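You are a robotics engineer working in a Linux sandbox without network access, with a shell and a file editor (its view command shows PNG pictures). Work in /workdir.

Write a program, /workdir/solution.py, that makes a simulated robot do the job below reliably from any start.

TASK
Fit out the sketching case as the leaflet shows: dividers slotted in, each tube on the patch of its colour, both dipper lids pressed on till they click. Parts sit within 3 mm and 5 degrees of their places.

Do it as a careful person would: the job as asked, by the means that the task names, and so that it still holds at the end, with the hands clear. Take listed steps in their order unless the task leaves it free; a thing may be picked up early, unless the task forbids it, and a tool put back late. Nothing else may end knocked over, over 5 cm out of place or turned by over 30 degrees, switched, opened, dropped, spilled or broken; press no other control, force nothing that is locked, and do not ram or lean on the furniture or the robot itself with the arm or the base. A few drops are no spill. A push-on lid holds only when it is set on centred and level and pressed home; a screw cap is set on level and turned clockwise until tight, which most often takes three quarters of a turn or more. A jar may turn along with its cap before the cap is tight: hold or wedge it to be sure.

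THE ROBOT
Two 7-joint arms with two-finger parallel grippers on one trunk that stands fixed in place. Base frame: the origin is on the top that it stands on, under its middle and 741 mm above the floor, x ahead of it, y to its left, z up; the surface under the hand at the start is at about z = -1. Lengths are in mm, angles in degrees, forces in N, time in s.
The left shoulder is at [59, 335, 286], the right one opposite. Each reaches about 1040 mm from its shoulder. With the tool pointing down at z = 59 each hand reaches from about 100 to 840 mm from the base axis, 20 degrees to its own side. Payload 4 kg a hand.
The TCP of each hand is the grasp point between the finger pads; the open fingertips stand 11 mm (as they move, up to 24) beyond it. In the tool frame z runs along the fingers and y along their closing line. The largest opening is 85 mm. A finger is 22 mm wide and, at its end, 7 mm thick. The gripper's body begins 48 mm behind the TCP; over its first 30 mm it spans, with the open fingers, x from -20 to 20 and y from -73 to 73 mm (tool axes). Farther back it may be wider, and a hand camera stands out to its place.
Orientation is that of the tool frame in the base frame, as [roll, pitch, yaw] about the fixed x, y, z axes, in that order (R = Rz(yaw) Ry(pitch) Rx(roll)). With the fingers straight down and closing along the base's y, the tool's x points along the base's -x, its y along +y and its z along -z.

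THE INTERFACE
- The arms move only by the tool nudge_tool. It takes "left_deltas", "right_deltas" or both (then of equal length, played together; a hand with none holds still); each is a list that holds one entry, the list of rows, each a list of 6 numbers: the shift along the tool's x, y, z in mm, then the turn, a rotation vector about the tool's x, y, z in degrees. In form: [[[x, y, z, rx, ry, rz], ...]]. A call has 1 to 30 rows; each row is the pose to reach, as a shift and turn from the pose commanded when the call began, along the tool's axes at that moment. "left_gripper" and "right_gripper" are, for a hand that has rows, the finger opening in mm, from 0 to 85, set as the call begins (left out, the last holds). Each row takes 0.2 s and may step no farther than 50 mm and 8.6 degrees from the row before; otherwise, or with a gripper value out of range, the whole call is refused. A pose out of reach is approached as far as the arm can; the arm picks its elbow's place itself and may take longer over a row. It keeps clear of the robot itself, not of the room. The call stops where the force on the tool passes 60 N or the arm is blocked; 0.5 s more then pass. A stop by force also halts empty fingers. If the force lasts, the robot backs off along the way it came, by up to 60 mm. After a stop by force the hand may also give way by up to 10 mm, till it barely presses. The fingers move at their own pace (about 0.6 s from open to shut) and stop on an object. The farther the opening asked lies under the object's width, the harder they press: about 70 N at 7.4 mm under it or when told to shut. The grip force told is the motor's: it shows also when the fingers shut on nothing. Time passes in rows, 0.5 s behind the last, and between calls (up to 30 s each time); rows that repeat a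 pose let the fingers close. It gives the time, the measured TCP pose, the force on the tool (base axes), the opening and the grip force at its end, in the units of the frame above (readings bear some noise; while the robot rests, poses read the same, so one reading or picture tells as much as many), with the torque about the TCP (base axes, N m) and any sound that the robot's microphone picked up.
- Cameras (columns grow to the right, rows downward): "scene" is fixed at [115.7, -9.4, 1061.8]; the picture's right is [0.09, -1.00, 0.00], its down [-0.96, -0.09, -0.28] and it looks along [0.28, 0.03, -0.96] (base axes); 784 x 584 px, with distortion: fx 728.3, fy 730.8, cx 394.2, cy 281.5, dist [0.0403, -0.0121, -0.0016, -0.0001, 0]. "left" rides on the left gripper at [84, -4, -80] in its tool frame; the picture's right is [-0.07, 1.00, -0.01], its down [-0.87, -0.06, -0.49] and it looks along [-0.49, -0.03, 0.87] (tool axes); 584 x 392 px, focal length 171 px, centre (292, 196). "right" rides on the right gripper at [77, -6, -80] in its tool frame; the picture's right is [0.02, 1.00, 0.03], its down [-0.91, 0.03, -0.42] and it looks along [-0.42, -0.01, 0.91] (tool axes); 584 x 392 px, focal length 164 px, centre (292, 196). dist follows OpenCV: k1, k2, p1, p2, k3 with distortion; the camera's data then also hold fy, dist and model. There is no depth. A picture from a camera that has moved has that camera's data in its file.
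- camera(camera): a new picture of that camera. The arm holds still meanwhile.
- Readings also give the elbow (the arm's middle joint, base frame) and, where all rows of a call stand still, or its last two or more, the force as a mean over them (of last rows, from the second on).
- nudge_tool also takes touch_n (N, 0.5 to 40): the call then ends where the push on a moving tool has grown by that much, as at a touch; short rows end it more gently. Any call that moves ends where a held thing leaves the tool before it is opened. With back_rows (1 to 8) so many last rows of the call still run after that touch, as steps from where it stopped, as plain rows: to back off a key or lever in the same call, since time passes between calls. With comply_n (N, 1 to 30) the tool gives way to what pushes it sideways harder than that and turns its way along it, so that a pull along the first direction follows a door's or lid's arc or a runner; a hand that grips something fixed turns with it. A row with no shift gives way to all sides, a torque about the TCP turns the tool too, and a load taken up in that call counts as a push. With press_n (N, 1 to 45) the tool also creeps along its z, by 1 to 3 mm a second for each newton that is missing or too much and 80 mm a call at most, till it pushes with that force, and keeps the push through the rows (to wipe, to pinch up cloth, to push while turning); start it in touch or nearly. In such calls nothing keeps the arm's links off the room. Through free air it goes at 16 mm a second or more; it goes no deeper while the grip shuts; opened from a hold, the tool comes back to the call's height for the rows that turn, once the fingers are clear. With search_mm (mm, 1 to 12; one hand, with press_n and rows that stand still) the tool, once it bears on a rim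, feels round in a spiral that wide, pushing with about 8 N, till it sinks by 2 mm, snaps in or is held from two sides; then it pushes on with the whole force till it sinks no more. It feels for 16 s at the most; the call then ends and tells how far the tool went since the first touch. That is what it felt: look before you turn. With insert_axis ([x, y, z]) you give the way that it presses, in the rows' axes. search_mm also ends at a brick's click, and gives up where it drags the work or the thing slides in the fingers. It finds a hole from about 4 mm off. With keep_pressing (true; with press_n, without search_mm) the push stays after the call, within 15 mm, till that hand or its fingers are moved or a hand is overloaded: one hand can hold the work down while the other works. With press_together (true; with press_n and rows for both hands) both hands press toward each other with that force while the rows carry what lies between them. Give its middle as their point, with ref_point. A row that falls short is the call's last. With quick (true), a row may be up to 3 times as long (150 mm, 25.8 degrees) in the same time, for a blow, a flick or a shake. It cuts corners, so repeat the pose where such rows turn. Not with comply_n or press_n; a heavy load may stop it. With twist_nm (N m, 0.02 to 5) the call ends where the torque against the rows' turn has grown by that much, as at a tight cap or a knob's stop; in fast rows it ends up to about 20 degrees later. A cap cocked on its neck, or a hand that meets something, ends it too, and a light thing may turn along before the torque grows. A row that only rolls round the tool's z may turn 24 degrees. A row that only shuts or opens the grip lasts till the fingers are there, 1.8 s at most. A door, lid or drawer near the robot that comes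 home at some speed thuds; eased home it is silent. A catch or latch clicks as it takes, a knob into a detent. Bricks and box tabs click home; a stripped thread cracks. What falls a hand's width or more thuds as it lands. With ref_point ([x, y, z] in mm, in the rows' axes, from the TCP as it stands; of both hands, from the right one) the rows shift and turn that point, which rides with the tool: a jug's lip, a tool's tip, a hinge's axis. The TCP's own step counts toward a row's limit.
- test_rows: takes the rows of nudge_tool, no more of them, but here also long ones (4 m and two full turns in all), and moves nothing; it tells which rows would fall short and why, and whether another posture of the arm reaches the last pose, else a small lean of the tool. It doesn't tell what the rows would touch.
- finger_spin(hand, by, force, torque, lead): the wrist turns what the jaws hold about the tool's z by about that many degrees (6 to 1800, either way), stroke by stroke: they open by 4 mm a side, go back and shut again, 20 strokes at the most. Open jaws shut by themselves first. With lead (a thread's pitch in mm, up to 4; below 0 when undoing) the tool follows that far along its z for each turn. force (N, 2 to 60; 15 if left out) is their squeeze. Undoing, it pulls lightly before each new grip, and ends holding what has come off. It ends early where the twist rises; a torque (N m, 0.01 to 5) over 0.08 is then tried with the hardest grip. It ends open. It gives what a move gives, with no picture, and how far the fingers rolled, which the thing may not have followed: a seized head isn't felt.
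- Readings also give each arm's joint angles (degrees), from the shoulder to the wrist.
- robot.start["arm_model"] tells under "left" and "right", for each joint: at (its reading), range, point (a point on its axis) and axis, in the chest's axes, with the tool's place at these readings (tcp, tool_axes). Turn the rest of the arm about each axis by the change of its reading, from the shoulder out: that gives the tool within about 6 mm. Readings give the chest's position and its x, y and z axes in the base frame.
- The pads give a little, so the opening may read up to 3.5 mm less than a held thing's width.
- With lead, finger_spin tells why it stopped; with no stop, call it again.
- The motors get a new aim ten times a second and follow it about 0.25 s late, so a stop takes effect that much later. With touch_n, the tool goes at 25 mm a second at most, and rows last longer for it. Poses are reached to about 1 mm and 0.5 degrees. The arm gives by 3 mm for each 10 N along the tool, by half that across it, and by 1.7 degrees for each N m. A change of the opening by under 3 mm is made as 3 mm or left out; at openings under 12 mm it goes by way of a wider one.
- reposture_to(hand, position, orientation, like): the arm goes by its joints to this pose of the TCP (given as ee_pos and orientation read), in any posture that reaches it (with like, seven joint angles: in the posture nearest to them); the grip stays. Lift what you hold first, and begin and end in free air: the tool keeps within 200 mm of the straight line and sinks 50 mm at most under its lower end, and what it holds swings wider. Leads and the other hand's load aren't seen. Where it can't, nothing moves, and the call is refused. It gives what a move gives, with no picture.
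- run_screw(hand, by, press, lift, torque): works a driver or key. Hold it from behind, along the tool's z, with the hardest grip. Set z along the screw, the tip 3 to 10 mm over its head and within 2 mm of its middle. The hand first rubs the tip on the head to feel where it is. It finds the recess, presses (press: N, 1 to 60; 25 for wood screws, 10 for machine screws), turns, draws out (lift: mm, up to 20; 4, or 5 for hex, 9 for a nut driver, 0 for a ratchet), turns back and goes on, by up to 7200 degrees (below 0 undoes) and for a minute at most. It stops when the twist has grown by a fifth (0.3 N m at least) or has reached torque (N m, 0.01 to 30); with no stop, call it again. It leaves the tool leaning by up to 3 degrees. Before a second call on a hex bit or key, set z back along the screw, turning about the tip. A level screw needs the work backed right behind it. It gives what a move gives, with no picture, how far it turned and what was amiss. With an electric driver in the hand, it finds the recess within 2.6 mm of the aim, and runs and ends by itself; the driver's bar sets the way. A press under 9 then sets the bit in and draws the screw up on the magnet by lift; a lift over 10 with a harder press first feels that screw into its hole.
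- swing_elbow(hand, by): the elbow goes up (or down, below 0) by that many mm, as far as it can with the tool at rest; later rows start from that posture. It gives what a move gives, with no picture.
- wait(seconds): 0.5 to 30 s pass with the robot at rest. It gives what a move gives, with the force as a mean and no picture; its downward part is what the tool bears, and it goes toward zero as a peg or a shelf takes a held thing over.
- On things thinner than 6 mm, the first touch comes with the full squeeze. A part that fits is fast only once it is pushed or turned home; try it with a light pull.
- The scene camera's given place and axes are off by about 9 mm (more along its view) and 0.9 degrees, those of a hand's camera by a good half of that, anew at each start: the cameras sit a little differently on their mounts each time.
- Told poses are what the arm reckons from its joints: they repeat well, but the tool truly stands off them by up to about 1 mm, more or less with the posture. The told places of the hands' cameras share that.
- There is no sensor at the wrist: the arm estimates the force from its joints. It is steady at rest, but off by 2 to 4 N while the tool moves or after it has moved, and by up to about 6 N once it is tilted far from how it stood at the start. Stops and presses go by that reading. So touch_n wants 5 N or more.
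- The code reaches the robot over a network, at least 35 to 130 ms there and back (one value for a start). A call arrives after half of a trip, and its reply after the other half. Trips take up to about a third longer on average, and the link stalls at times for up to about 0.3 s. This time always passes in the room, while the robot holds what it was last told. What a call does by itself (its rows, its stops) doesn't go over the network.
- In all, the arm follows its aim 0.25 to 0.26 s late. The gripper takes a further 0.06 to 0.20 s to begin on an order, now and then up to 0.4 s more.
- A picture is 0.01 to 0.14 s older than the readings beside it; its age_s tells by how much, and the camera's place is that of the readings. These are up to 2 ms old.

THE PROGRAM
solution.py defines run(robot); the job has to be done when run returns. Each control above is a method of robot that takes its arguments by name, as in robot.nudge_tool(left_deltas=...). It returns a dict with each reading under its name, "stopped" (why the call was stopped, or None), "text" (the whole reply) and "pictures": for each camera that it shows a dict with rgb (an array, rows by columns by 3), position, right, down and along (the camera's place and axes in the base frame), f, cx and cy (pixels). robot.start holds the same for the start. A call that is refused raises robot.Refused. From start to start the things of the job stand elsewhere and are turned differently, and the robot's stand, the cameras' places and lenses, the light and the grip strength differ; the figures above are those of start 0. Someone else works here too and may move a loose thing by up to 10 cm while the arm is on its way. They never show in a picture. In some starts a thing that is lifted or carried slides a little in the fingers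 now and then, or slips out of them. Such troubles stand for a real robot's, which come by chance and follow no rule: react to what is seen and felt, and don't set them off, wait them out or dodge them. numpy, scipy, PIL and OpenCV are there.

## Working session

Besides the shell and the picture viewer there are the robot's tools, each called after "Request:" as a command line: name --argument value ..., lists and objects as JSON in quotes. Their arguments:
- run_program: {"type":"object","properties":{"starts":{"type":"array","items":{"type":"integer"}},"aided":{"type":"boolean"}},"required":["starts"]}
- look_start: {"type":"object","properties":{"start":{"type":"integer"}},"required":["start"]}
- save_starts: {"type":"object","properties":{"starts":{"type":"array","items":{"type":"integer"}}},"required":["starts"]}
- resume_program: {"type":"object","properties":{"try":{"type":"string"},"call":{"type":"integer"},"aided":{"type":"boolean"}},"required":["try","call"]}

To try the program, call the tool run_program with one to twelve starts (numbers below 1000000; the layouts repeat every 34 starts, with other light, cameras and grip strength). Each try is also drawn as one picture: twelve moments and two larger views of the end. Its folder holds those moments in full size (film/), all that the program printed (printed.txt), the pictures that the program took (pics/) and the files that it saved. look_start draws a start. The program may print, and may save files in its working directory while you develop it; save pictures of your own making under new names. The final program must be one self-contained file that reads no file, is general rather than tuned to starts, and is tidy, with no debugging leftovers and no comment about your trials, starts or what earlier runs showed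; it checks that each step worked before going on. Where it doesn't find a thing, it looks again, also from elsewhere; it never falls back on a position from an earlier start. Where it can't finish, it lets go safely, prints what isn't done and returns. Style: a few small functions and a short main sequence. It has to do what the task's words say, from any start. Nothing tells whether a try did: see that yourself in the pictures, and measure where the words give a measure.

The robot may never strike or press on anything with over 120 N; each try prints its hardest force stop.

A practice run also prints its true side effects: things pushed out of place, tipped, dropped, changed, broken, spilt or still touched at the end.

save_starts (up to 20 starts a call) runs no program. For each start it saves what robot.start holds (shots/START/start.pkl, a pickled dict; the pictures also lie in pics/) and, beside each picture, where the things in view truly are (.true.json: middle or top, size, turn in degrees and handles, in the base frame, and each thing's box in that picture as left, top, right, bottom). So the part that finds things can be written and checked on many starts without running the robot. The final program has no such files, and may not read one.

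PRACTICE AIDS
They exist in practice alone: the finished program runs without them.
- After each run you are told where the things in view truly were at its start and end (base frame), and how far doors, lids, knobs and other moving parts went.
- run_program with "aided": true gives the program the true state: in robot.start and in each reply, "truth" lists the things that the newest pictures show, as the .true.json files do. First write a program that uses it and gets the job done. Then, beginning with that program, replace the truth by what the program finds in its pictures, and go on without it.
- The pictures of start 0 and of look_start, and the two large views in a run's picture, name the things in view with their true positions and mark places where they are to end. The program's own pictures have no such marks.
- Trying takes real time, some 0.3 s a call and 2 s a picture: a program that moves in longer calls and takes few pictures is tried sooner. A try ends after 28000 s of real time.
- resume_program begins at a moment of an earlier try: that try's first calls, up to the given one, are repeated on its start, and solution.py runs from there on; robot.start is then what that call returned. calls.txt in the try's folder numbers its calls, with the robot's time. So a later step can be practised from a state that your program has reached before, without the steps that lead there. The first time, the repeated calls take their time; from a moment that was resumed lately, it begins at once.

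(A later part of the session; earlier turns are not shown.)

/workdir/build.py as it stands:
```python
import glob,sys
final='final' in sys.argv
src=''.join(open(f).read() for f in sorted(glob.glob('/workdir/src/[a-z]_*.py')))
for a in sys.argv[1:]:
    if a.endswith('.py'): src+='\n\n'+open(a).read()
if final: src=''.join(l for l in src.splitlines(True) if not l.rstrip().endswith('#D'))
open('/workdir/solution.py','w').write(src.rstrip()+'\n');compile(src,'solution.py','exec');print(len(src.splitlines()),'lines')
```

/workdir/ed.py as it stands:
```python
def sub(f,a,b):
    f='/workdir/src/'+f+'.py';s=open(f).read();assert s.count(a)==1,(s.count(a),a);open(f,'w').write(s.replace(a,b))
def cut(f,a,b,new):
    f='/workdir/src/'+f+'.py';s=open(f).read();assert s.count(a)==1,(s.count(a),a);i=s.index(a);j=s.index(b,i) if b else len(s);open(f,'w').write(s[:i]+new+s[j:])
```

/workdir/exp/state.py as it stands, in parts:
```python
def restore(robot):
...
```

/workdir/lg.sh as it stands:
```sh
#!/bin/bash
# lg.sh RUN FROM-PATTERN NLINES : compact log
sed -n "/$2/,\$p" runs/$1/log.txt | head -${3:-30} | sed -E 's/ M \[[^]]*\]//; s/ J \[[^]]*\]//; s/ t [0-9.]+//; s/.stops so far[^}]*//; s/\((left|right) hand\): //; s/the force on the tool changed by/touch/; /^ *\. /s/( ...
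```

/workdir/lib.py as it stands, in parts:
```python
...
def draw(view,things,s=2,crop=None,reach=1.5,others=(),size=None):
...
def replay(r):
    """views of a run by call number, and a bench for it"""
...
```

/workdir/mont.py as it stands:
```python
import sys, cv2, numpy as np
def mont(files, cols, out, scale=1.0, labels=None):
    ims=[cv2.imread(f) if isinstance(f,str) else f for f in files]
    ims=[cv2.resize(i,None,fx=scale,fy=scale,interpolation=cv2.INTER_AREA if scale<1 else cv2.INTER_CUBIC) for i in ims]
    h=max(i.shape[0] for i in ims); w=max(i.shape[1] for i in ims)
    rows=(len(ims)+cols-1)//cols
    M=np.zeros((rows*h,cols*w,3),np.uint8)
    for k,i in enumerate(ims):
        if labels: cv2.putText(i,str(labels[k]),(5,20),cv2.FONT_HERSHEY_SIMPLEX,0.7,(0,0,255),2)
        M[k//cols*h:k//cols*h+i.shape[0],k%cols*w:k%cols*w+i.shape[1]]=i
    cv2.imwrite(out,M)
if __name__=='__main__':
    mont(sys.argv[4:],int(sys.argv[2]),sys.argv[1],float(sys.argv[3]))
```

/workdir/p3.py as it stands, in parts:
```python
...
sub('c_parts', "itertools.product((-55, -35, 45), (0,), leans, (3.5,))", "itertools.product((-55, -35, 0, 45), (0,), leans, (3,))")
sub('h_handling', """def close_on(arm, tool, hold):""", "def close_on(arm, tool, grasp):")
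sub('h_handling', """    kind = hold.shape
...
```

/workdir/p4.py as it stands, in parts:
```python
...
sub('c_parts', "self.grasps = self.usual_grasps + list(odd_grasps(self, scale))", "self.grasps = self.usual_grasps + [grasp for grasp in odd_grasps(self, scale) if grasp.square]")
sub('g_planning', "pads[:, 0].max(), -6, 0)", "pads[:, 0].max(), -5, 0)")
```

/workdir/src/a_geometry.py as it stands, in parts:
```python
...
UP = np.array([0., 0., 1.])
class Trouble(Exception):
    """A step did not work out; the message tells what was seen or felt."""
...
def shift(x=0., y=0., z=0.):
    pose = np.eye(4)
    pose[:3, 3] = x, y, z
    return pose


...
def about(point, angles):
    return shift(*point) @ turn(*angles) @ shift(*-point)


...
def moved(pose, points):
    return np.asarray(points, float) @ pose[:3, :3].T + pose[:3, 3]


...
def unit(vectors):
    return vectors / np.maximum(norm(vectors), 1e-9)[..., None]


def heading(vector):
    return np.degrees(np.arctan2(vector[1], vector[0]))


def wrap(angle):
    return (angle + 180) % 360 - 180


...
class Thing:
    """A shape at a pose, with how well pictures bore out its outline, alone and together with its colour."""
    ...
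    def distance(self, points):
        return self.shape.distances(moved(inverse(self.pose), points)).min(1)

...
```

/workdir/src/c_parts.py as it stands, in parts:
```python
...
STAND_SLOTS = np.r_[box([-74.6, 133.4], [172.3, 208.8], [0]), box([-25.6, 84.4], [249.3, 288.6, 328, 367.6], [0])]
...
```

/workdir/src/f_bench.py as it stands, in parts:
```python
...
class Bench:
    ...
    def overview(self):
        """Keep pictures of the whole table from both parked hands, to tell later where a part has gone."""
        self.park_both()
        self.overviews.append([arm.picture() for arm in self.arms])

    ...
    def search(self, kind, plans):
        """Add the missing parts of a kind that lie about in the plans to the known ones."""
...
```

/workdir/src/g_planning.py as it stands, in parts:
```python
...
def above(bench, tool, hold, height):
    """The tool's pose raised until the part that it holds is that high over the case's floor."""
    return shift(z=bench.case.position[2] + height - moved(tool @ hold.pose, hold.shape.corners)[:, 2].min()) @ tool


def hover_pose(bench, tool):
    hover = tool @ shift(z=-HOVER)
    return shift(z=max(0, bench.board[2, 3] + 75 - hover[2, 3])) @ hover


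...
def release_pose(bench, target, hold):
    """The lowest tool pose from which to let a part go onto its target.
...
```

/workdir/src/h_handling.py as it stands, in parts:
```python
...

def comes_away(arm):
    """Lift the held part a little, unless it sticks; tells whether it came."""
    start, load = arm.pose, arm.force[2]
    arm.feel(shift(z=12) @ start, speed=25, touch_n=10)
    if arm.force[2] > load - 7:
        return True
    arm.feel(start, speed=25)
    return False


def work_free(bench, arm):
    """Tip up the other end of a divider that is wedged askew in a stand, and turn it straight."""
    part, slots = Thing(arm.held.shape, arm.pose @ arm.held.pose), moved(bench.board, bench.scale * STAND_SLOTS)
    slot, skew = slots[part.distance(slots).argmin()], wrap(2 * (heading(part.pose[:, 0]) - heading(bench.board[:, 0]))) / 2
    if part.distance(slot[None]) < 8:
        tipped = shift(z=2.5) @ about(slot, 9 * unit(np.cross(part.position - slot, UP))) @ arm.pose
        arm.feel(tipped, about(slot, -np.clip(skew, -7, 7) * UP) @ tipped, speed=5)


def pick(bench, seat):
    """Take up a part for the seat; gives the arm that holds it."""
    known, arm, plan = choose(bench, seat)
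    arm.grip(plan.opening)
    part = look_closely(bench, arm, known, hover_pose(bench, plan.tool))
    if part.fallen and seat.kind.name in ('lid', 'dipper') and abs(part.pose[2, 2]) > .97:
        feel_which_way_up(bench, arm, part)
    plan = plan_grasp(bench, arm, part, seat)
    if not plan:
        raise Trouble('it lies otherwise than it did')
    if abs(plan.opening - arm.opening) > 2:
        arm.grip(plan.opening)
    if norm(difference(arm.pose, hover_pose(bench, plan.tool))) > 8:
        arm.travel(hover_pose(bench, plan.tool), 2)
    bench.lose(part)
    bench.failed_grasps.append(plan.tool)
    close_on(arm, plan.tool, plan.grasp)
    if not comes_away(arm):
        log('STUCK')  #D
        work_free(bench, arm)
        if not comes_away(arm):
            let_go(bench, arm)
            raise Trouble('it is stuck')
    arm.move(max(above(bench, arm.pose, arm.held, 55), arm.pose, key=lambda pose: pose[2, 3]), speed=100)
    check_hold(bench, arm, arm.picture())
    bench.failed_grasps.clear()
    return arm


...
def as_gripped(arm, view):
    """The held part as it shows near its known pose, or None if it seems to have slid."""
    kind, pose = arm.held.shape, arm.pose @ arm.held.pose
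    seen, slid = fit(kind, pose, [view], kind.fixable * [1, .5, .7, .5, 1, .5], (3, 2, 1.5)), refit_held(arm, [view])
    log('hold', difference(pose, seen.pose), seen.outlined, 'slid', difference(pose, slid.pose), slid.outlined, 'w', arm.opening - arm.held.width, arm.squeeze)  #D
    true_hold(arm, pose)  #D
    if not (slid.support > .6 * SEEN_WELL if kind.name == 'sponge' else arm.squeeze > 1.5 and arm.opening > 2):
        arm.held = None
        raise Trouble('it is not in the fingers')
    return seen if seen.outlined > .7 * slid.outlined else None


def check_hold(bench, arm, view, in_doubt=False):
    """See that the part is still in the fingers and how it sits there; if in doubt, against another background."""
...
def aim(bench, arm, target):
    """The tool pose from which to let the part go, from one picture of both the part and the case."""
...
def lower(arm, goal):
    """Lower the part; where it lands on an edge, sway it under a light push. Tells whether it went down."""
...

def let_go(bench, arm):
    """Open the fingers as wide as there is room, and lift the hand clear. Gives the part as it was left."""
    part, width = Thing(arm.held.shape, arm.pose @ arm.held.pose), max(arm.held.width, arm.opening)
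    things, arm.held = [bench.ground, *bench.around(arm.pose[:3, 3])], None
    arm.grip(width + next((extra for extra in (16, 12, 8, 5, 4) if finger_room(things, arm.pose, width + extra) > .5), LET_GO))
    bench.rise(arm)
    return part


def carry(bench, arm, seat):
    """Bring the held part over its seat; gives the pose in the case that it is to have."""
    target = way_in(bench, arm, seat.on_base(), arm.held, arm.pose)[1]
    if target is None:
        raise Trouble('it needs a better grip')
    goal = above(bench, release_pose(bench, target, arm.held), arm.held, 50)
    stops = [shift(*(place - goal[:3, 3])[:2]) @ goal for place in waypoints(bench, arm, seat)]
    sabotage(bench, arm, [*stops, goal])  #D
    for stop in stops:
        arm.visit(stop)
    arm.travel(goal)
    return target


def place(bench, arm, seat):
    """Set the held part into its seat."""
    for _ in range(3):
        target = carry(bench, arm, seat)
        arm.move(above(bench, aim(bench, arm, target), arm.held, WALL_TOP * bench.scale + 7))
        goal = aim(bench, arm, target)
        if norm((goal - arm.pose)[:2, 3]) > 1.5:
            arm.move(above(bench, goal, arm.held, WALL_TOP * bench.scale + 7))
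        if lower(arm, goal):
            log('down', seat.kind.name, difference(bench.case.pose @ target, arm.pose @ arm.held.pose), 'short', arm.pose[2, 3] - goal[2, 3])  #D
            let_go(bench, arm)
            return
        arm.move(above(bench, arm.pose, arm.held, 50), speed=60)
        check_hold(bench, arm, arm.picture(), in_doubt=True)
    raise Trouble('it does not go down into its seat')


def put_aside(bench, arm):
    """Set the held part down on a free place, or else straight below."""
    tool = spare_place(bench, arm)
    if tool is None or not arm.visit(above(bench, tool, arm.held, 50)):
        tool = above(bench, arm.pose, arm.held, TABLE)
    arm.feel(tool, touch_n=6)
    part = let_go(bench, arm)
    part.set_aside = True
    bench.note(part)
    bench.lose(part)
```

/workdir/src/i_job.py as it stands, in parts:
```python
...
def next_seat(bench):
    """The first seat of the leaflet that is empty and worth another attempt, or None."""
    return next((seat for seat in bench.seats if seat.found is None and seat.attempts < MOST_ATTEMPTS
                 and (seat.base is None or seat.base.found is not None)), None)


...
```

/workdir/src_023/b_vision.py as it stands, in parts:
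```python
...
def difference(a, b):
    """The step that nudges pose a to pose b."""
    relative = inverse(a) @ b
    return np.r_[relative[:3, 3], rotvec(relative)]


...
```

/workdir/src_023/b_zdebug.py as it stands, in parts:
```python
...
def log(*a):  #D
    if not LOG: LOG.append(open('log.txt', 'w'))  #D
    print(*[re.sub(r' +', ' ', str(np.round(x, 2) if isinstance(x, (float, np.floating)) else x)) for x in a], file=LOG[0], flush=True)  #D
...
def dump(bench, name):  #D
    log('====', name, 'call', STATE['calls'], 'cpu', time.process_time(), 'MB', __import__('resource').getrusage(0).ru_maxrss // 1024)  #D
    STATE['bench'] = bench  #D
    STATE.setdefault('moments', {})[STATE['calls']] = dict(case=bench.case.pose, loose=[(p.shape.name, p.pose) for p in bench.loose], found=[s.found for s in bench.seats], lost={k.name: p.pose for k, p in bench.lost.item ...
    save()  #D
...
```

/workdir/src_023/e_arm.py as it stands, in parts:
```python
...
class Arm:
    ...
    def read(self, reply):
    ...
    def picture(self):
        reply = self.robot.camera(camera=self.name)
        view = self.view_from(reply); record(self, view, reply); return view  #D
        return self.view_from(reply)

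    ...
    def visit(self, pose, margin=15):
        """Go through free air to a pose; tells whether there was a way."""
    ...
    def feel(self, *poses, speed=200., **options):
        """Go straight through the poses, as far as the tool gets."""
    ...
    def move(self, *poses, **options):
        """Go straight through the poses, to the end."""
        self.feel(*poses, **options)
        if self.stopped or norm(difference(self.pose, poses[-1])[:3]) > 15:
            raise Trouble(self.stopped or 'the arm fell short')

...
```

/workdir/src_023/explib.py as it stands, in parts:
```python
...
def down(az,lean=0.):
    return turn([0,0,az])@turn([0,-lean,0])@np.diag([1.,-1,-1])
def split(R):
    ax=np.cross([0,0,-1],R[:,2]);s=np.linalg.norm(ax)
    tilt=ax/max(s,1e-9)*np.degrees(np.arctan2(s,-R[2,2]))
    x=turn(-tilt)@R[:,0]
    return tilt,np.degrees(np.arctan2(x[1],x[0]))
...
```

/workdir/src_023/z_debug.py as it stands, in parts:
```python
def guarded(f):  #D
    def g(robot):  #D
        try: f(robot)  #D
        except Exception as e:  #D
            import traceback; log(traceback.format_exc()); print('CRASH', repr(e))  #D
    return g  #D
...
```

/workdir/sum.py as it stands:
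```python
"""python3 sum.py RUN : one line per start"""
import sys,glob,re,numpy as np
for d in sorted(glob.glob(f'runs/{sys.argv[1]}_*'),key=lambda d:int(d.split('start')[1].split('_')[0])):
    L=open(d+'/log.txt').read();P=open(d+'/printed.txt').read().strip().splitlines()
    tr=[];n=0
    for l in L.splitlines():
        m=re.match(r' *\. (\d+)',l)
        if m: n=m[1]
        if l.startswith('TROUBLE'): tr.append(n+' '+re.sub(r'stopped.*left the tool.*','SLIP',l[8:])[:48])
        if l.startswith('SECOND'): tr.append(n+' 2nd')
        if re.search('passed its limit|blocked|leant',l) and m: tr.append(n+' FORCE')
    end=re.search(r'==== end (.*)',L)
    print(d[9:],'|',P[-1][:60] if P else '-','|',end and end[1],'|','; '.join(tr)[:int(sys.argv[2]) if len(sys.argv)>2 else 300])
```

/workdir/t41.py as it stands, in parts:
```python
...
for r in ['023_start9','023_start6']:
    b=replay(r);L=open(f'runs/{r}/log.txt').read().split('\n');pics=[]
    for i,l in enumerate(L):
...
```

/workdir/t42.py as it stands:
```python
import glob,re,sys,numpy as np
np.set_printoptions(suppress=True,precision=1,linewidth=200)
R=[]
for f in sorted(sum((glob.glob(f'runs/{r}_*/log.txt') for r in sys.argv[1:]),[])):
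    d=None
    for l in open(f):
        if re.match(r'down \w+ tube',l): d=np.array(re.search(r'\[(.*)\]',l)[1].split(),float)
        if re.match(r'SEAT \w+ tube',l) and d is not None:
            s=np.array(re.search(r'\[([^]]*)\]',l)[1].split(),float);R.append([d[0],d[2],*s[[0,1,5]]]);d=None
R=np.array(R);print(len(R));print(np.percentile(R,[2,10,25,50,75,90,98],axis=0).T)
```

```bash
cd /workdir && cat > t44.py <<'E'
import glob,re,sys,numpy as np
np.set_printoptions(suppress=True,precision=2,linewidth=200)
for name in ('short divider','long divider','brush','tube'):
  R=[]
  for f in sorted(sum((glob.glob(f'runs/{r}_*/log.txt') for r in ('022','023','025')),[])):
    L=open(f).read().split('\n');n=0
    for a,b in zip(L,L[1:]):
        if a.startswith(' . '): n=int(a.split()[1]) if a.split()[1].isdigit() else n
        if n>200 and re.search(r'02[35]_start0|025_start9',f): break
        if a.startswith('hold') and b.startswith('truehold') and name in b:
            m=re.match(r'hold \[.*?\] (\S+) slid \[(.*?)\] (\S+)',a);t=b.split('tilt')[1].split()
            if t[0]=='None': continue
            tt=min(float(t[1]),180-float(t[1]));t0=min(float(t[0]),180-float(t[0]))
            R.append([abs(t0-tt),float(m[1]),float(m[1])/max(.01,float(m[3])),abs(float(m[2].split()[4]))])
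  R=np.array(R);ok=R[R[:,0]<4];print(name,len(R),'ok pct 1,5,20,50,80,95,99');print(np.percentile(ok[:,1:],[1,5,20,50,80,95,99],axis=0).T)
  if name!='brush': print(*R[R[:,0]>=7][:22])
E
python3 t44.py | tr -s ' '
```

```text
short divider 322 ok pct 1,5,20,50,80,95,99
[[0.06 0.41 0.54 0.63 0.71 0.77 0.8 ]
 [0.21 0.71 0.88 0.95 0.99 1.02 1.03]
 [0.03 0.1 0.42 1.42 2.69 4.79 7.76]]
[10.81 0.04 0.44 3.55] [79.95 0.26 0.81 1.91] [8.2 0.02 0.05 0.12] [16.87 0.42 0.82 10.02] [15.88 0.43 0.63 16.28] [15.74 0.43 0.66 12.43] [15.85 0.48 0.7 10.37] [15.85 0.6 0.8 9.76] [16.87 0.5 0.77 1.35] [16.82 0.5 0.78 3. ] [13.66 0.54 0.82 6.53] [12.77 0.01 0.25 3.03] [20.23 0.44 0.86 0.22] [15.8 0.29 0.67 5.78] [15.76 0.23 0.62 6.87] [19.38 0.5 0.74 11.83] [19.42 0.66 0.75 11.97] [19.14 0.67 0.78 9.39]
long divider 139 ok pct 1,5,20,50,80,95,99
[[0.45 0.52 0.61 0.68 0.75 0.8 0.82]
 [0.84 0.88 0.94 0.98 1. 1. 1.01]
 [0.01 0.04 0.14 0.46 1.9 3.67 5.34]]
[12.1 0.27 0.49 8.25]
brush 185 ok pct 1,5,20,50,80,95,99
[[ 0.07 0.31 0.4 0.53 0.6 0.65 0.67]
 [ 0.17 0.74 0.83 0.95 0.98 1. 1.01]
 [ 0.18 0.23 0.57 1.4 5.94 7.57 13.24]]
tube 339 ok pct 1,5,20,50,80,95,99
[[0.01 0.39 0.5 0.63 0.7 0.77 0.78]
 [0.07 0.77 0.92 0.97 1. 1.01 1.04]
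 [0.05 0.18 0.85 1.39 1.85 2.64 3.1 ]]
[9.16 0.59 0.97 1.01] [8.87 0.61 0.98 1.07] [8.1 0.8 1. 0.16] [7.97 0.79 0.99 0.15] [8.15 0.78 1. 0.07] [11.87 0.05 0.31 3.6 ] [8.92 0.64 0.98 0.14] [8.88 0.64 1. 0.36] [7.03 0.71 1. 1.13] [7.93 0.69 0.99 1.38] [9.06 0.54 0.95 1.97] [8.4 0.58 0.95 1.55] [8.02 0.73 0.99 1.03] [7.93 0.7 0.96 0.97] [7.14 0.76 1. 0.45] [7.55 0.54 1.02 1.32] [8.08 0.54 1. 0.52] [8.94 0.55 1. 0.71] [7.05 0.77 1. 0.74] [7.04 0.79 1. 0.47] [8.28 0.58 0.97 1.04] [8.28 0.57 0.95 1.86]
```

```bash
cd /workdir && for s in 7 19 24 33; do grep -A1 "^gripped" runs/025_start$s/log.txt | grep -B1 stopped | sed -E 's/ t [0-9.]+ .* J \[[^]]*\]//' | cut -c1-110; done; python3 - <<'E'
import re
s=open('/workdir/t42.py').read().replace("runs/{r}_*/","runs/{r}/");open('/workdir/t42.py','w').write(s)
E
python3 t42.py 025_start7 025_start19 025_start24 025_start33; grep -h "^trueseat.*tube" runs/025_start{7,19,24,33}/log.txt | sed -E 's/trueseat (\w)\w+ tube/\1/; s/([0-9]\.[0-9])[0-9]+/\1/g; s/ tilt.*//; s/ yaw//' | head -24| tr '\n' ';'; python3 sum.py 025 420 | grep "start19\|start7"
```

```text
gripped short divider 0.24 80.7
 . 210 l stopped in row 3 (left hand): the force on the tool changed by  
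gripped short divider 0.09 78.7
 . 223 r stopped in row 3 (right hand): the force on the tool changed by  
gripped short divider 0.04 65.8
 . 183 l stopped in row 3 (left hand): the force on the tool changed by  
--
gripped short divider 0.44 65.5
 . 256 l stopped in row 3 (left hand): the force on the tool changed by  
gripped short divider -0.08 82.9
 . 211 l stopped in row 3 (left hand): the force on the tool changed by  
20
[[-1.9 -1.5 -1.3 -0.9 -0.7 -0.5 -0.1]
 [-3.3  8.5  9.2  9.7  9.9 10.3 11.7]
 [-4.1 -1.1 -0.8 -0.1  0.3  1.2  2.8]
 [-2.5 -2.  -1.4 -0.2  0.7  2.3  5.3]
 [-3.9 -2.4 -1.7 -0.7  1.1  3.1  4.9]]
w [ 1.9 -0.6 4.1] -1.6;w [0.9 1.1 4.2] -1.6;g [1.5 1.6 2.2 ] 2.0;g [ 0.5 -0.2 2.4] 0.0;b [-0.4 -3.0 4.5 ] -1.5;b [ 1.5 -0.5 4.2] 0.4;r [ 1.2 -2.1 2.7] 1.0;y [1.2 0.4 2.4 ] 0.1;w [1.1 0.1 2.3] -1.8;g [ 0.3 -0.7 2.4 ] 0.1;b [ 1.6 -1.4 2.2] 0.1;r [ 0.8 -1.3 2.3] 0.1;y [1.8 0.9 2.1] 0.1;w [-5.6 6.3 4.4] 5.4;w [ 1.3 -4.5 3.5] -0.5;w [1.4 1.3 3.6] 2.4;g [1.0 0.2 3.8] 0.4;b [0.6 0.2 3.8] -0.5;r [ 1.3 1.0 -3.2] 0.4;y [ 0.9 -1.8 3.9] 0.4;w [1.4 0.9 3.8] 2.6;g [ 0.8 -0.1 3.9] 0.6;b [0.1 0.8 4.0] -0.3;r [ 1.5 0.8 -3.1] 0.6;start7 | The case is fitted out. | call 1012 cpu 233.95 MB 318 | 241 white tube it needs a better grip; 541 2nd; 565 lid it does not sit as it should; 595 lid it does not sit as it should; 646 2nd; 670 2nd; 694 2nd; 694 lid it does not go down into its seat
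start19 | Not done: lid | call 1046 cpu 612.97 MB 318 | 372 red tube SLIP; 398 red tube it needs a better grip; 569 lid the arm has no free way there; 594 lid it lies otherwise than it did; 611 lid it needs a better grip; 648 lid it needs a better grip; 685 lid it needs a better grip; 722 lid it needs a better grip; 760 lid it needs a better grip; 797 lid it needs a better grip; 1045 dipper the arm has no free way there
```

```bash
cd /workdir && cat > /tmp/e.py <<'E'
import sys;sys.path.insert(0,'/workdir')
from ed import *
cut('h_handling','def comes_away(arm):','def pick(bench, seat):','''def work_free(bench, arm):
    """If the gripped part is wedged askew in a stand, tip up its other end and turn it straight."""
    part, slots = Thing(arm.held.shape, arm.pose @ arm.held.pose), moved(bench.board, bench.scale * STAND_SLOTS)
    slot, skew = slots[part.distance(slots).argmin()], wrap(2 * (heading(part.pose[:, 0]) - heading(bench.board[:, 0]))) / 2
    if part.distance(slot[None]) < 6 and 4.5 < abs(skew) < 12:
        tipped = shift(z=2.5) @ about(slot, 9 * unit(np.cross(part.position - slot, UP))) @ arm.pose
        arm.feel(tipped, speed=5)
        arm.feel(about(slot, -skew * UP) @ tipped, speed=5)


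def lift_off(bench, arm):
    """Lift the gripped part clear, unless it sticks to something."""
    start, load = arm.pose, arm.force[2]
    top = max(above(bench, start, arm.held, carrying_height(arm.held)), start, key=lambda pose: pose[2, 3])
    for pose, speed in ((shift(z=15) @ start, 30), (top, 100)):
        arm.move(pose, speed=speed)
        if arm.force[2] < load - 10:
            arm.feel(start, speed=30)
            let_go(bench, arm)
            raise Trouble('it is stuck')


''')
cut('h_handling','    if not comes_away(arm):\n        log','    check_hold(bench, arm, arm.picture())\n    bench.failed','''    work_free(bench, arm)
    lift_off(bench, arm)
''')
sub('g_planning','def hover_pose(bench, tool):','''def carrying_height(hold):
    """High enough to clear the case, even if the part has turned between the pads."""
    return 42 + .5 * hold.shape.half[0]


def hover_pose(bench, tool):''')
sub('h_handling',"release_pose(bench, target, arm.held), arm.held, 50)","release_pose(bench, target, arm.held), arm.held, carrying_height(arm.held))")
sub('h_handling',"arm.visit(above(bench, tool, arm.held, 50))","arm.visit(above(bench, tool, arm.held, carrying_height(arm.held)))")
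sub('h_handling',"seen.outlined > .7 * slid.outlined","seen.outlined > (.87 if kind.family == 'divider' else .7) * slid.outlined")
E
python3 /tmp/e.py; grep -vE "^ *\. " runs/025_start7/log.txt | sed -n '/==== lid/,/==== soap/p' | grep -v "^case\|^plan\|^gripped\|^changes" | head -42 | sed -E 's/([0-9]\.[0-9])[0-9]+ /\1 /g; s/ w .*//; s/ moved.*//; s/ cpu.*//' | cut -c1-130
```

```text
==== lid call 503
seen lid [-175.7 -70.2 1.2] yaw -0.1 tilt [ 0.2 -0.5] support 0.6
hold [ 0.7 0.0 -0.0 -0.1 0.2 0. ] 0.5 slid [-0.0 0.0 -1.2 -0.0 4.6 0. ] 0.7
hold [ 0.1 -0.2 -0.2 -0.0 -0.1 0. ] 0.4 slid [-0.7 -0.0 -1.1 0. 4.1 0.06] 0.6
hold [ 0.1 0.0 -0.2 -0.0 -0.1 0. ] 0.4 slid [-1.4 -0.1 -0.4 0.0 4.6 0.06] 0.6
hold [ 0.2 0.2 -0.2 -0.1 -0.1 -0. ] 0.5 slid [-0.6 0.1 -1.2 -0.0 4.2 -0. ] 0.7
sway 0 [ 0.3 0.5 -5.4 0.0 0.0 0.3 ]
sway 1 [ 1.2 1.1 -5.3 -0.1 0.0 0.3 ]
sway 2 [ 1.8 1.1 -4.3 -0.3 0.0 0.3 ]
hold [-0.3 -0.0 -0.2 -0.0 -0.4 0. ] 0.5 slid [ 0.2 0.0 -1.7 0.0 0.6 0.1 ] 0.6
SECOND [] [ 0.2 0.0 -1.7 0.0 0.6 0.1 ] 0.62
hold [-0.2 0.1 -0.2 -0.0 0.0 0. ] 0.6 slid [-0.4 0.1 -0.1 -0.0 0.2 0.1 ] 0.6
hold [ 0.2 -0.1 0.0 0.0 -0.0 -0. ] 0.5 slid [ 2.4 0.2 -5.2 -0.0 -34.3 -0.11] 0.7
sway 0 [ 1.3 0.4 -4.6 0.0 0.6 0.23]
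sway 1 [ 1.9 1.8 -4.1 -0.1 0.9 0.34]
sway 2 [ 2.3 2.5 -3.2 -0.5 1.0 0.34]
down lid [-3.0 2.6 2.8 0.6 1.0 -0.33] short 2.86
SEAT lid [ 5.1 3.7 2.0 -0.0 0.0 -0. ] support 0.5 [0.5 0.56]
TROUBLE lid it does not sit as it should
==== retry call 566
SEAT lid [ 4.9 2.6 1.1 0.1 -0. -0. ] support 0.4 [0.4 0.53]
SEAT lid [5.5 3.3 2.3 0.3 0.1 0. ] support 0.5 [0.5 0.6 ]
TROUBLE lid it does not sit as it should
==== retry call 596
seen lid [-19.8 107.8 32.7] yaw 0.3 tilt [ 4.2 -1.2] support 0.5
felt lid -0.99
hold [ 0.9 -0.1 0.2 0.0 0.4 -0. ] 0.4 slid [ 1.4 -0.3 -2.5 0.0 4.7 -0. ] 0.6
hold [-0.0 -0.4 -0.3 0.0 0.1 -0. ] 0.4 slid [ 0.3 -0.3 -3.0 0.0 3.9 0. ] 0.6
hold [ 0.1 -0.2 -0.2 0.0 0.2 -0. ] 0.6 slid [ 0.5 -0.2 -2.6 0.0 4.2 -0.02] 0.7
hold [ 0.2 -0.3 -0.2 0.0 0.2 -0. ] 0.4 slid [-0.0 -0.1 -1.8 0.0 4.5 -0.03] 0.7
hold [ 0.1 -0.2 -0.2 0.0 0.0 0. ] 0.5 slid [ 0.4 -0.2 -2.7 0.0 4.0 -0.04] 0.6
sway 0 [ 0.9 0.2 -6.9 0.0 0.0 -0.22]
sway 1 [ 1.0 0.5 -6.7 0.0 0.0 -0.22]
sway 2 [ 0.9 0.6 -6.7 0.0 0.0 -0.22]
hold [ 0.7 0.2 -0.2 0. 0.5 0. ] 0.4 slid [ 0.9 0.1 -2.5 -0.0 4.4 -0.04] 0.6
SECOND [643, 645] [-0.8 0.0 0.4 0. 3.6 -0. ] 0.59
hold [-0.0 0.0 -0.2 0.0 0.1 -0. ] 0.5 slid [ 1.4 0.1 -2.7 -0.0 1.1 -0.05] 0.6
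hold [ 0.3 -0.2 0.0 0.0 -0.0 -0. ] 0.5 slid [ 1.4 -0.0 -1.9 0.0 1.3 -0.05] 0.6
sway 0 [ 0.0 0.2 -8.2 -0.1 -0.3 -0.1 ]
sway 1 [ 0.0 0.7 -8.1 -0.1 -0.3 -0.1 ]
sway 2 [ 0.0 0.5 -8.0 -0.1 -0.3 -0.1 ]
hold [-0.1 0.1 -0.3 -0.0 0.3 -0. ] 0.5 slid [ 1. 0.3 -2.4 -0.0 1.8 -0.05] 0.6
```

```bash
cd /workdir && ./lg.sh 025_start7 " \. 51[1-9] " 34 110 | grep "^ \. \|^case\|^grip" | tr -s ' '; grep -E "^(SEAT|trueseat) (dipper|lid)" runs/025_start7/log.txt | cut -c1-70; cat > t45.py <<'E'
from lib import *
b=replay(sys.argv[1]);ims=[]
for n in map(int,sys.argv[2:]):
    e=min(b.S['seen'],key=lambda e:abs(e['n']-n));v=b.V[e['n']]
    h=max((x for x in b.S['seen'] if x['n']<=e['n'] and x['held']),key=lambda x:x['n'])
    ims.append(draw(v,[Thing(b.K[h['held'][0]],h['tool']@h['held'][1])],4,50))
mont(ims,4,'v/s.png',1,sys.argv[2:])
E
python3 t45.py 025_start7 518 524 643 645
```

```text
 . 511 picture
 . 512 r [-176.4 -73.2 74.6] az 59.8 [ 2.2 -0.8] F [ 0.3 -1. 1.2] w 59.2 0.1 
 . 513 picture
 . 514 r [-176.3 -70.2 54.8] az 59.8 [ 0.4 -0.7] F [ 0.5 -0.8 1.9] w 59.2 0.0 
 . 515 r [-175.8 -70.1 21.1] az 59.8 [ 0.2 -0.3] F [ 0. -2.2 -0.4] w 59.2 0.0 
 . 516 r [-175.8 -70.2 21.0] az 59.8 [ 0.2 -0.3] F [-0.2 -2.1 -0.2] w 41.6 24.7 
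gripped lid -0.17 24.7
 . 517 r [-176.1 -70.0 32.9] az 59.8 [ 0.2 -0.3] F [-0.6 -1.3 1.1] w 41.6 24.6 
 . 518 r [-176.2 -70.2 82.0] az 59.8 [ 0.2 -0.3] F [ 0.9 -0.9 0.9] w 41.6 24.5 
 . 519 picture
 . 520 r [-165.6 103.5 76.9] az 75.3 [-0.3 -0.1] F [-1. 0. 0.] w 41.6 24.1 
 . 521 r [-24.3 105. 76.8] az 75.2 [-0.2 -0.1] F [ 1.5 -1.1 1.6] w 41.6 24.5 
 . 522 picture
case [-0.18 0.46 0.24 0.01 -0.01 -0.02] support 0.69
 . 523 r [-25.3 106.2 62.9] az 75.2 [-0.2 -0.1] F [ 1.6 -1.8 0.7] w 41.6 24.2 
 . 524 picture
case [-0.25 -0.19 -0.15 -0. -0.01 0. ] support 0.7
 . 525 r [-25.4 106.1 123.5] az 75.2 [-0.1 -0.1] F [0.6 0.5 0.3] w 41.6 24.1 
 . 526 picture
 . 527 r [-24.7 106.0 57.5] az 74.8 [ 0.0 -0.2] F [-0.8 -0.5 1.5] w 41.6 24.0 stopped in row 3 touch 
 . 528 r [-25.1 105.7 57.3] az 74.8 [ 0.0 -0.4] F [-1.6 -0.7 7.1] w 41.6 24.5 
 . 529 r [-25.1 105.7 57.3] az 74.8 [ 0.0 -0.4] F [-1.3 -0.5 7.1] w 41.6 23.9 
 . 530 r [-25.0 105.5 57.5] az 74.8 [ 0.0 -0.2] F [-1.3 -0.6 0.7] w 41.6 24.3 
 . 531 r [-24. 106.7 57.4] az 74.8 [-0.0 -0.4] F [-0.5 -2.4 6.6] w 41.6 24.4 
 . 532 r [-24.0 106.9 56.5] az 74.8 [ 0.1 -0.7] F [-0.1 -2.6 12.6] w 41.6 24.9 
 . 533 r [-24.0 106.5 56.4] az 74.8 [ 0.1 -0.7] F [ 0.1 -1.8 12.5] w 41.6 24.1 
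 . 534 r [-24.1 107.0 56.5] az 74.9 [ 0.0 -0.4] F [-0.1 0.2 5.7] w 41.6 24.7 
SEAT dipper [ 0.55 0.6 0.5 -0.06 0.03 -0. ] support 0.85 [0.85 0.85]
trueseat dipper [ 0.8 -0.1 -0.88] yaw -4.94 tilt 0
SEAT dipper [-0.73 0.18 -0.28 -0.15 0.44 -0. ] support 0.82 [0.82 0.8 
trueseat dipper [-0.83 -0.1 -0.83] yaw -30.92 tilt 0
SEAT lid [ 5.16 3.72 2.09 -0.03 0.08 -0. ] support 0.57 [0.57 0.56]
SEAT lid [ 4.91 2.68 1.13 0.13 -0. -0. ] support 0.45 [0.45 0.53]
SEAT lid [5.51 3.36 2.35 0.3 0.18 0. ] support 0.58 [0.58 0.6 ]
SEAT dipper [ 4.69 -0.53 0.16 -0.3 -0.28 0. ] support 0.78 [0.78 0.77]
trueseat dipper [ 4.5 -1.39 -0.72] yaw -5.84 tilt 0
SEAT dipper [-1.1 -0.77 0.25 -0.13 -0.06 -0. ] support 0.84 [0.84 0.84
trueseat dipper [-0.44 -1.89 -0.9 ] yaw -5.83 tilt 0
SEAT lid [-1.02 0.53 1.22 0.24 -0.48 0. ] support 0.59 [0.59 0.64]
SEAT lid [ 0.62 0.77 0.21 -0.21 -0.06 -0. ] support 0.61 [0.61 0.65]
SEAT lid [ 1.16 1.17 1.31 0.6 0.04 -0. ] support 0.6 [0.6 0.59]
SEAT lid [1.99 1.44 1. 0.66 0.06 0. ] support 0.63 [0.63 0.66]
SEAT lid [0.79 0.37 1.28 0.63 0.07 0. ] support 0.61 [0.61 0.64]
SEAT lid [ 0.77 1.25 -0.87 0.39 0.19 0. ] support 0.47 [0.47 0.48]
SEAT lid [ 0.48 0.54 -0.59 0.51 -0.19 0. ] support 0.53 [0.53 0.56]
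```

View /workdir/v/s.png

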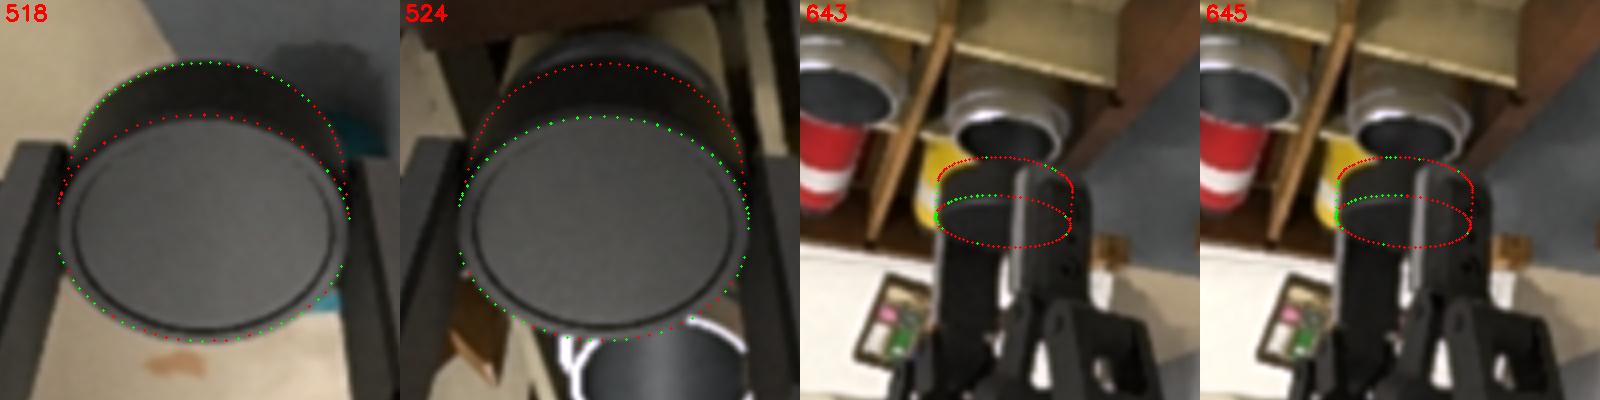

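```bash
cd /workdir && cat > t46.py <<'E'
import glob,re,sys
for f in sorted(sum((glob.glob(f'runs/{r}/log.txt') for r in sys.argv[1:]),[])):
    out=[];lid=False
    for l in open(f):
        if l.startswith('gripped'):
            lid='lid' in l
            if lid: out.append('|')
        if not lid: continue
        if l.startswith('sway'): out.append('s%s(%.0f)'%(l[5],-float(l.split('[')[1].split()[2])))
        if l.startswith('down'): out.append('D%.1f'%float(l.split()[-1]))
        if 'snap' in l: out.append('snap')
        if l.startswith('TROUBLE'): out.append('T')
    if out: print(f[5:-8].replace('_start','/'),' '.join(out)[:170])
E
python3 t46.py '018_*' '019_*' '022_*' '023_start[469]' 023_start11 '025_start[7]' '025_start??'
```

```text
018/1 | s0(8) s1(7) D1.8 snap | T | T | D1.3 snap
018/12 | D1.4 snap T | s0(10) s1(9) s2(10) s0(10) s1(10) s2(10) T | s0(9) s1(9) s2(10) s0(10) s1(10) s2(10) T | s0(12) s1(12) s2(12) s0(8) s1(8) s2(8) T | s0(8) s1(8) s2(8) s0(1
018/3 | D2.4 snap | D1.8 snap
018/5 | D1.1 snap | s0(7) s1(7) s2(7) s0(7) s1(6) s2(6) T | s0(11) s1(10) s2(10) s0(9) s1(9) s2(9) T
018/8 | D1.5 snap | T | D1.5 snap
019/15 | D2.1 snap | s0(9) D0.8 snap
019/26 | s0(3) s1(3) D1.9 snap | D0.6 snap
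019/3 | T | | T | | D1.5 snap | T | | s0(3) s1(3) D2.0 snap
022/1 | D1.1 snap T | T | D0.9 snap
022/10 | D2.0 snap | s0(3) D0.9 snap
022/12 | D1.4 snap | D2.0 snap
022/14 | D1.1 snap | D1.2 snap
022/15 | D1.3 snap | D1.3 snap
022/2 | D1.2 snap | D2.0 snap
022/20 | s0(6) s1(6) s2(3) D3.3 snap | s0(3) D1.2 snap
022/21 | D1.8 snap | s0(4) s1(3) D2.0 snap
022/23 | s0(3) D1.3 snap | D1.7 snap
022/32 | D2.1 snap | s0(4) s1(3) D0.7 T T T T T T T T
022/5 | T | T | D1.0 snap
023/11 | D1.5 snap | D1.4 snap
023/4 | s0(7) s1(7) s2(7) s0(6) s1(6) s2(6) D2.9 snap | D2.1 snap
023/6 | s0(3) s1(3) s2(3) D2.5 T snap | D0.9 snap
023/9 | s0(3) D2.3 snap | s0(6) s1(3) D1.6 snap
025/19 | s0(2) D2.3 T T | T | T | T | T | T | T | s0(7) D1.5 snap
025/24 | D1.4 snap | s0(2) D2.5 snap
025/33 | D1.0 snap | D1.5 snap
025/7 | s0(5) s1(5) s2(4) s0(5) s1(4) s2(3) D2.9 T T | s0(7) s1(7) s2(7) s0(8) s1(8) s2(8) s0(8) s1(8) s2(8) T | s0(5) D0.3 snap | s0(6) D1.2 snap
```

```bash
cd /workdir && cat > exp/one.py <<'E'
def hook(b,arm,goal,lean,e):
    lid=goal@arm.held.pose;rim=moved(lid,[0,0,-arm.held.shape.half[2]]);ax=goal[:3,1];low=unit(np.cross(ax,UP));neck=6.6*b.scale
    P=[shift(*(o*low+(neck+h)*UP))@about(rim,t*ax)@goal for o,h,t in ((e,5,lean),(e,1,lean),(-e,-.7,lean),(-e,-2.5,0))]
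    arm.move(P[0]);arm.feel(*P[1:],speed=6);f=arm.force[2]
    arm.feel(goal,speed=10,touch_n=6);return f
def run(robot):
    b=restore(robot);dump(b,'x');b.overview()
    seat=next_seat(b);arm=pick(b,seat);target=carry(b,arm,seat);home=aim(b,arm,target);arm.move(shift(z=15)@home)
    hook(b,arm,home,10,1.2);log('EXP first',difference(home,arm.pose)[:3],arm.force)
    for lean,e,r in ((0,0,.6),(0,0,1.2),(10,1.2,1.2),(10,1.2,2),(10,2,2),(7,1.5,2),(10,2,3)):
        out=[]
        for d in ((1,0),(-1,0),(0,1),(0,-1),(.7,.7),(-.7,-.7)):
            here=shift(*(arm.pose-home)[:2,3])@home;arm.move(shift(z=15)@here,speed=15)
            goal=here@shift(*r*np.array(d));arm.move(shift(z=13)@goal)
            f=hook(b,arm,goal,lean,e) if lean else arm.feel(goal,touch_n=6) or 0
            s=arm.pose[2,3]-goal[2,3];out.append('%.1f(%.0f)'%(s,f))
            if s>4: arm.move(shift(z=13)@here);hook(b,arm,here,10,1.5);out.append('re%.1f'%(arm.pose[2,3]-goal[2,3]))
        log('EXP',lean,e,r,*out,arm.clicked)
        if arm.clicked: break
    arm.move(shift(z=30)@arm.pose);as_gripped(arm,arm.picture())
run=guarded(run)
E
python3 mkresume.py 025_start7 503 && python3 build.py exp/state.py exp/one.py
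```

```text
state of call 503
1934 lines
```

Request:
resume_program --try "025_start7" --call 503

```text
start 7: the program ran to its end; ended at 1306 s after 323 calls; force stops 0; side effects: sb lid1 is still touched; picture: runs/026_start7/film.png
truly, at the start (base frame, mm): long divider middle [522.0, 193.0, 26.0], turned -4.0 degrees; long divider middle [525.0, 229.0, 26.0], turned 176.0 degrees; short divider middle [527.0, 269.0, 26.0], turned -4.0 degrees; short divider middle [522.0, 308.0, 26.0], turned 176.0 degrees; short divider middle [533.0, 347.0, 26.0], turned -4.0 degrees; short divider middle [535.0, 386.0, 26.0], turned 176.0 degrees; yellow gouache tube middle [362.0, -306.0, 19.0], turned 164.0 degrees; red gouache tube middle [607.0, -387.0, 8.0], turned -74.0 degrees; blue gouache tube middle [246.0, -318.0, 14.0], turned -30.0 degrees; green gouache tube middle [422.0, -254.0, 19.0], turned -4.0 degrees; white gouache tube middle [533.0, -302.0, 19.0], turned -111.0 degrees; water dipper middle [473.0, -160.0, 22.0], turned 36.0 degrees; travel brush middle [382.0, 325.0, 20.0], turned 86.0 degrees; water dipper middle [310.0, -205.0, 22.0], turned 114.0 degrees; travel brush middle [332.0, 329.0, 21.0], turned -94.0 degrees; round sponge middle [520.0, -227.0, 20.0]
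truly, at the end (base frame, mm): long divider middle [484.0, 25.0, 24.0], turned -94.0 degrees; long divider middle [430.0, 30.0, 24.0], turned 86.0 degrees; short divider middle [502.0, -54.0, 24.0], turned -4.0 degrees; short divider middle [506.0, -2.0, 24.0], turned -4.0 degrees; short divider middle [509.0, 50.0, 24.0], turned -4.0 degrees; short divider middle [513.0, 102.0, 24.0], turned -4.0 degrees; yellow gouache tube middle [545.0, 126.0, 25.0], turned -94.0 degrees; red gouache tube middle [540.0, 72.0, 25.0], turned -94.0 degrees; blue gouache tube middle [537.0, 21.0, 25.0], turned -94.0 degrees; green gouache tube middle [532.0, -30.0, 25.0], turned -94.0 degrees; white gouache tube middle [529.0, -81.0, 25.0], turned -96.0 degrees; water dipper middle [469.0, 134.0, 28.0], turned 10.0 degrees; travel brush middle [382.0, 325.0, 20.0], turned 86.0 degrees; water dipper middle [460.0, 80.0, 28.0], turned 145.0 degrees; travel brush middle [332.0, 329.0, 21.0], turned -94.0 degrees; round sponge middle [520.0, -227.0, 20.0]
```

```bash
cd /workdir && grep -E "^(EXP|hold)" runs/026_start7/log.txt | cut -c1-150; n=$(grep -B3 "EXP first" runs/026_start7/log.txt | head -1 | awk '{print $2}'); ./lg.sh 026_start7 " \. $n " 14 100 | tr -s ' '
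```

```text
hold [ 0.76 -0. -0.2 -0.01 0.85 -0. ] 0.55 slid [-0.7 0.17 -0.61 -0.01 5.57 0. ] 0.7 w -0.17 25.2
hold [ 0.25 0.27 -0.03 0.06 -0.06 0. ] 0.53 slid [-1.08 0.27 -0.55 0.01 4.57 0. ] 0.67 w -0.17 24.6
EXP first [ 1.17 0.52 -2.82] [ 0.9 -0.7 4.4]
EXP 0 0 0.6 4.6(0) re2.9 2.5(0) 2.2(0) 2.5(0) 5.3(0) re2.4 5.5(0) re2.6 False
EXP 0 0 1.2 5.4(0) re2.6 5.5(0) re2.4 5.3(0) re5.4 5.4(0) re5.4 5.5(0) re5.2 5.0(0) re5.0 False
EXP 10 1.2 1.2 5.2(3) re5.1 5.3(4) re5.3 5.1(4) re5.2 5.0(3) re5.2 5.0(6) re4.9 4.9(4) re5.0 False
EXP 10 1.2 2 5.0(3) re5.0 4.8(3) re4.8 4.9(5) re5.0 4.7(4) re4.8 4.8(4) re4.7 4.9(4) re4.6 False
EXP 10 2 2 4.7(4) re4.5 4.8(2) re4.8 4.6(3) re4.4 4.4(4) re4.4 4.2(3) re4.1 4.5(2) re4.5 False
EXP 7 1.5 2 2.3(1) 4.4(-0) re2.1 2.3(0) 2.2(2) 2.1(2) 2.2(-0) False
EXP 10 2 3 1.8(0) 2.2(2) 1.9(0) 2.1(1) 1.8(1) 1.7(1) False
hold [-0.54 -0.22 -0.32 0.04 -0.33 -0. ] 0.52 slid [-0.99 -0.16 0.09 0.03 -0.06 -0. ] 0.55 w -0.17 24.4
 . 21 r [-26.3 101.2 64.1] az 75.0 [ 9.4 -2.4] F [-0.1 -0.5 0.5] w 41.6 23.8 
 . 22 r [-24.1 107.3 54.6] az 74.9 [-0.1 0.0] F [ 0. -1. 2.5] w 41.6 24.4 
 . 23 r [-23.8 107.3 54.2] az 75.4 [-0.3 -0.1] F [ 0.9 -0.7 4.4] w 41.6 24.5 
EXP first [ 1.17 0.52 -2.82] [ 0.9 -0.7 4.4]
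 . 24 r [-24.9 106.2 63.7] az 75.0 [-0.6 0.3] F [-1. -0.6 1.6] w 41.6 24.5 
 . 25 r [-23.9 108.1 64.0] az 75.0 [-0.6 0.3] F [-0.5 -1.3 2. ] w 41.6 24.3 
 . 26 r [-23.1 108.6 56.0] az 75.0 [-0.1 0.3] F [1.2 0.2 3.1] w 41.6 24.7 stopped in row 2 touch 
 . 27 r [-23.4 106.9 64.9] az 75.0 [-0.1 0.3] F [ 0.9 -1.8 1.2] w 41.6 24.4 
 . 28 r [-26.1 101.7 63.3] az 75.1 [ 9.2 -2.5] F [ 1.4 -0.5 0.2] w 41.6 24.9 
 . 29 r [-22.6 108.7 55.5] az 74.9 [-0.4 0.4] F [-0.3 0.7 1. ] w 41.6 24.0 
 . 30 r [-23.1 108.6 54.3] az 75.5 [-0.0 -0.2] F [-0.6 -0.6 5.9] w 41.6 24.8 
 . 31 r [-23.6 107.8 63.1] az 75.0 [-0.7 0.5] F [1.3 0.3 0.6] w 41.6 24.4 
 . 32 r [-23.6 107.9 64.3] az 74.9 [-0.3 0.3] F [-0.4 -0.2 0.5] w 41.6 24.9 
 . 33 r [-22.5 108.1 53.9] az 74.9 [-0.1 -0.1] F [-0.5 -1. 4.9] w 41.6 24.8 
```

```bash
cd /workdir && cat > /tmp/e.py <<'E'
import sys;sys.path.insert(0,'/workdir')
from ed import *
sub('h_handling','def let_go(bench, arm):','''def hook_on(arm, goal):
    """Bring a lid in tilted, so that its low edge catches the neck and centres it. Tells whether it went down."""
    rim, axis = moved(goal @ arm.held.pose, -arm.held.shape.half * UP), goal[:3, 1]
    first, *rest = (shift(*(aside * np.cross(axis, UP) + height * UP)) @ about(rim, lean * axis) @ goal
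                    for aside, height, lean in ((2, 11.5, 10), (2, 7.5, 10), (-2, 5.6, 10), (-2, 3.8, 0), (0, 3.4, 0)))
    arm.move(first)
    arm.feel(*rest, speed=6)
    arm.feel(goal, speed=10, touch_n=6)
    log('sway', 9, difference(goal, arm.pose))  #D
    return arm.pose[2, 3] < goal[2, 3] + 3.8


def let_go(bench, arm):''')
sub('h_handling',"        if lower(arm, goal):","        if hook_on(arm, goal) if seat.base else lower(arm, goal):")
E
grep -c "def hook_on" src/h_handling.py || python3 /tmp/e.py; grep -c "def lift_off\|def hook_on" src/h_handling.py; ./lg.sh 025_start19 "down lid" 14 120 | grep -v "picture" | tr -s ' '; grep -vE "^ *\. " runs/025_start19/log.txt | sed -n '/no free way/,/==== soap/p' | grep "^plan\|^seen\|^TROUBLE\|^refused" | head -13 | cut -c1-75; tail -12 runs/025_start19/log.txt | grep -v "^ *\. \|^true" | cut -c1-90
```

```text
0
2
down lid [-1.29 0.07 2.41 0.1 0.35 0.29] short 2.34
 . 559 l [-23.8 106.2 51.5] az 135.4 [10.6 10.6] F [-0.6 -1.3 -1. ] w 59.2 0.1 
 . 560 l [-23.0 105.9 80.1] az 135.4 [10.7 10.7] F [-1.3 -1. -2. ] w 59.2 0.1 
 . 562 l [-22.9 106.6 171.0] az 135.4 [10.7 10.7] F [ 0.1 -0.8 -1.1] w 59.2 0.1 
 . 563 l [-44.2 33.4 180.1] az 135.3 [0.2 0.2] F [-2.3 0. -1.2] w 59.2 0.1 
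 . 564 l [-44.9 33.7 89.7] az 135.3 [-0. 0.1] F [-0.4 -1.6 -0.9] w 59.2 0.0 
 . 566 l [ 3.6 79.9 172.9] az 134.9 [-0.9 -0.7] F [-0.2 0.6 -1.9] w 59.2 0.0 
 . 567 l [ 46.4 126.6 89.9] az 135.5 [-0.2 -0.1] F [-0.2 -0.7 -1. ] w 59.2 0.1 
case [-0.06 -0.14 0.11 0.03 -0.01 -0.07] support 0.47
SEAT lid [-0.45 1.2 1.73 0.14 -0.15 -0. ] support 0.61 [0.61 0.62]
 . 569 l [ 46.2 126.5 90.5] az 135.5 [-0.1 -0.1] F [ 0.1 -1.1 -1. ] w 0.0 66.4 
TROUBLE lid the arm has no free way there
plan right 53.96 59.54 tilt 2.82
seen lid [-27.4 109.4 6.2] yaw 111.8 tilt [-163.4 -75.4] support 0.59 moved
TROUBLE lid it lies otherwise than it did
plan left 38.07 59.45 tilt 0.11
seen lid [-186.4 -272.8 0.2] yaw -0.0 tilt [ 0.3 -0.2] support 0.70 moved [
TROUBLE lid it needs a better grip
plan left 38.13 59.45 tilt 0.47
seen lid [ -0.1 -339.4 0.1] yaw -27.1 tilt [ 0.3 -0.2] support 0.81 moved [
TROUBLE lid it needs a better grip
plan left 38.13 59.45 tilt 0.37
seen lid [ -0. -339.1 0.2] yaw -178.1 tilt [ 0.4 -0. ] support 0.80 moved [
TROUBLE lid it needs a better grip
SEAT tape [ 0.47 0.69 0.76 -0.34 0.1 0. ] support 0.82 [0.82 0.83]
SEAT sponge [ 1.17 -0.12 0.54 0.05 0.04 -0. ] support 0.79 [0.79 0.8 ]
SEAT brush [ 0.29 -0.03 0.11 -0.02 0.65 0.09] support 0.6 [0.59 0.6 ]
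SEAT brush [ 1.4 0.33 0.35 -0. 0.76 0.26] support 0.54 [0.54 0.54]
TROUBLE dipper the arm has no free way there
==== retry call 1045 cpu 612.94 MB 318
==== end call 1046 cpu 612.97 MB 318
```

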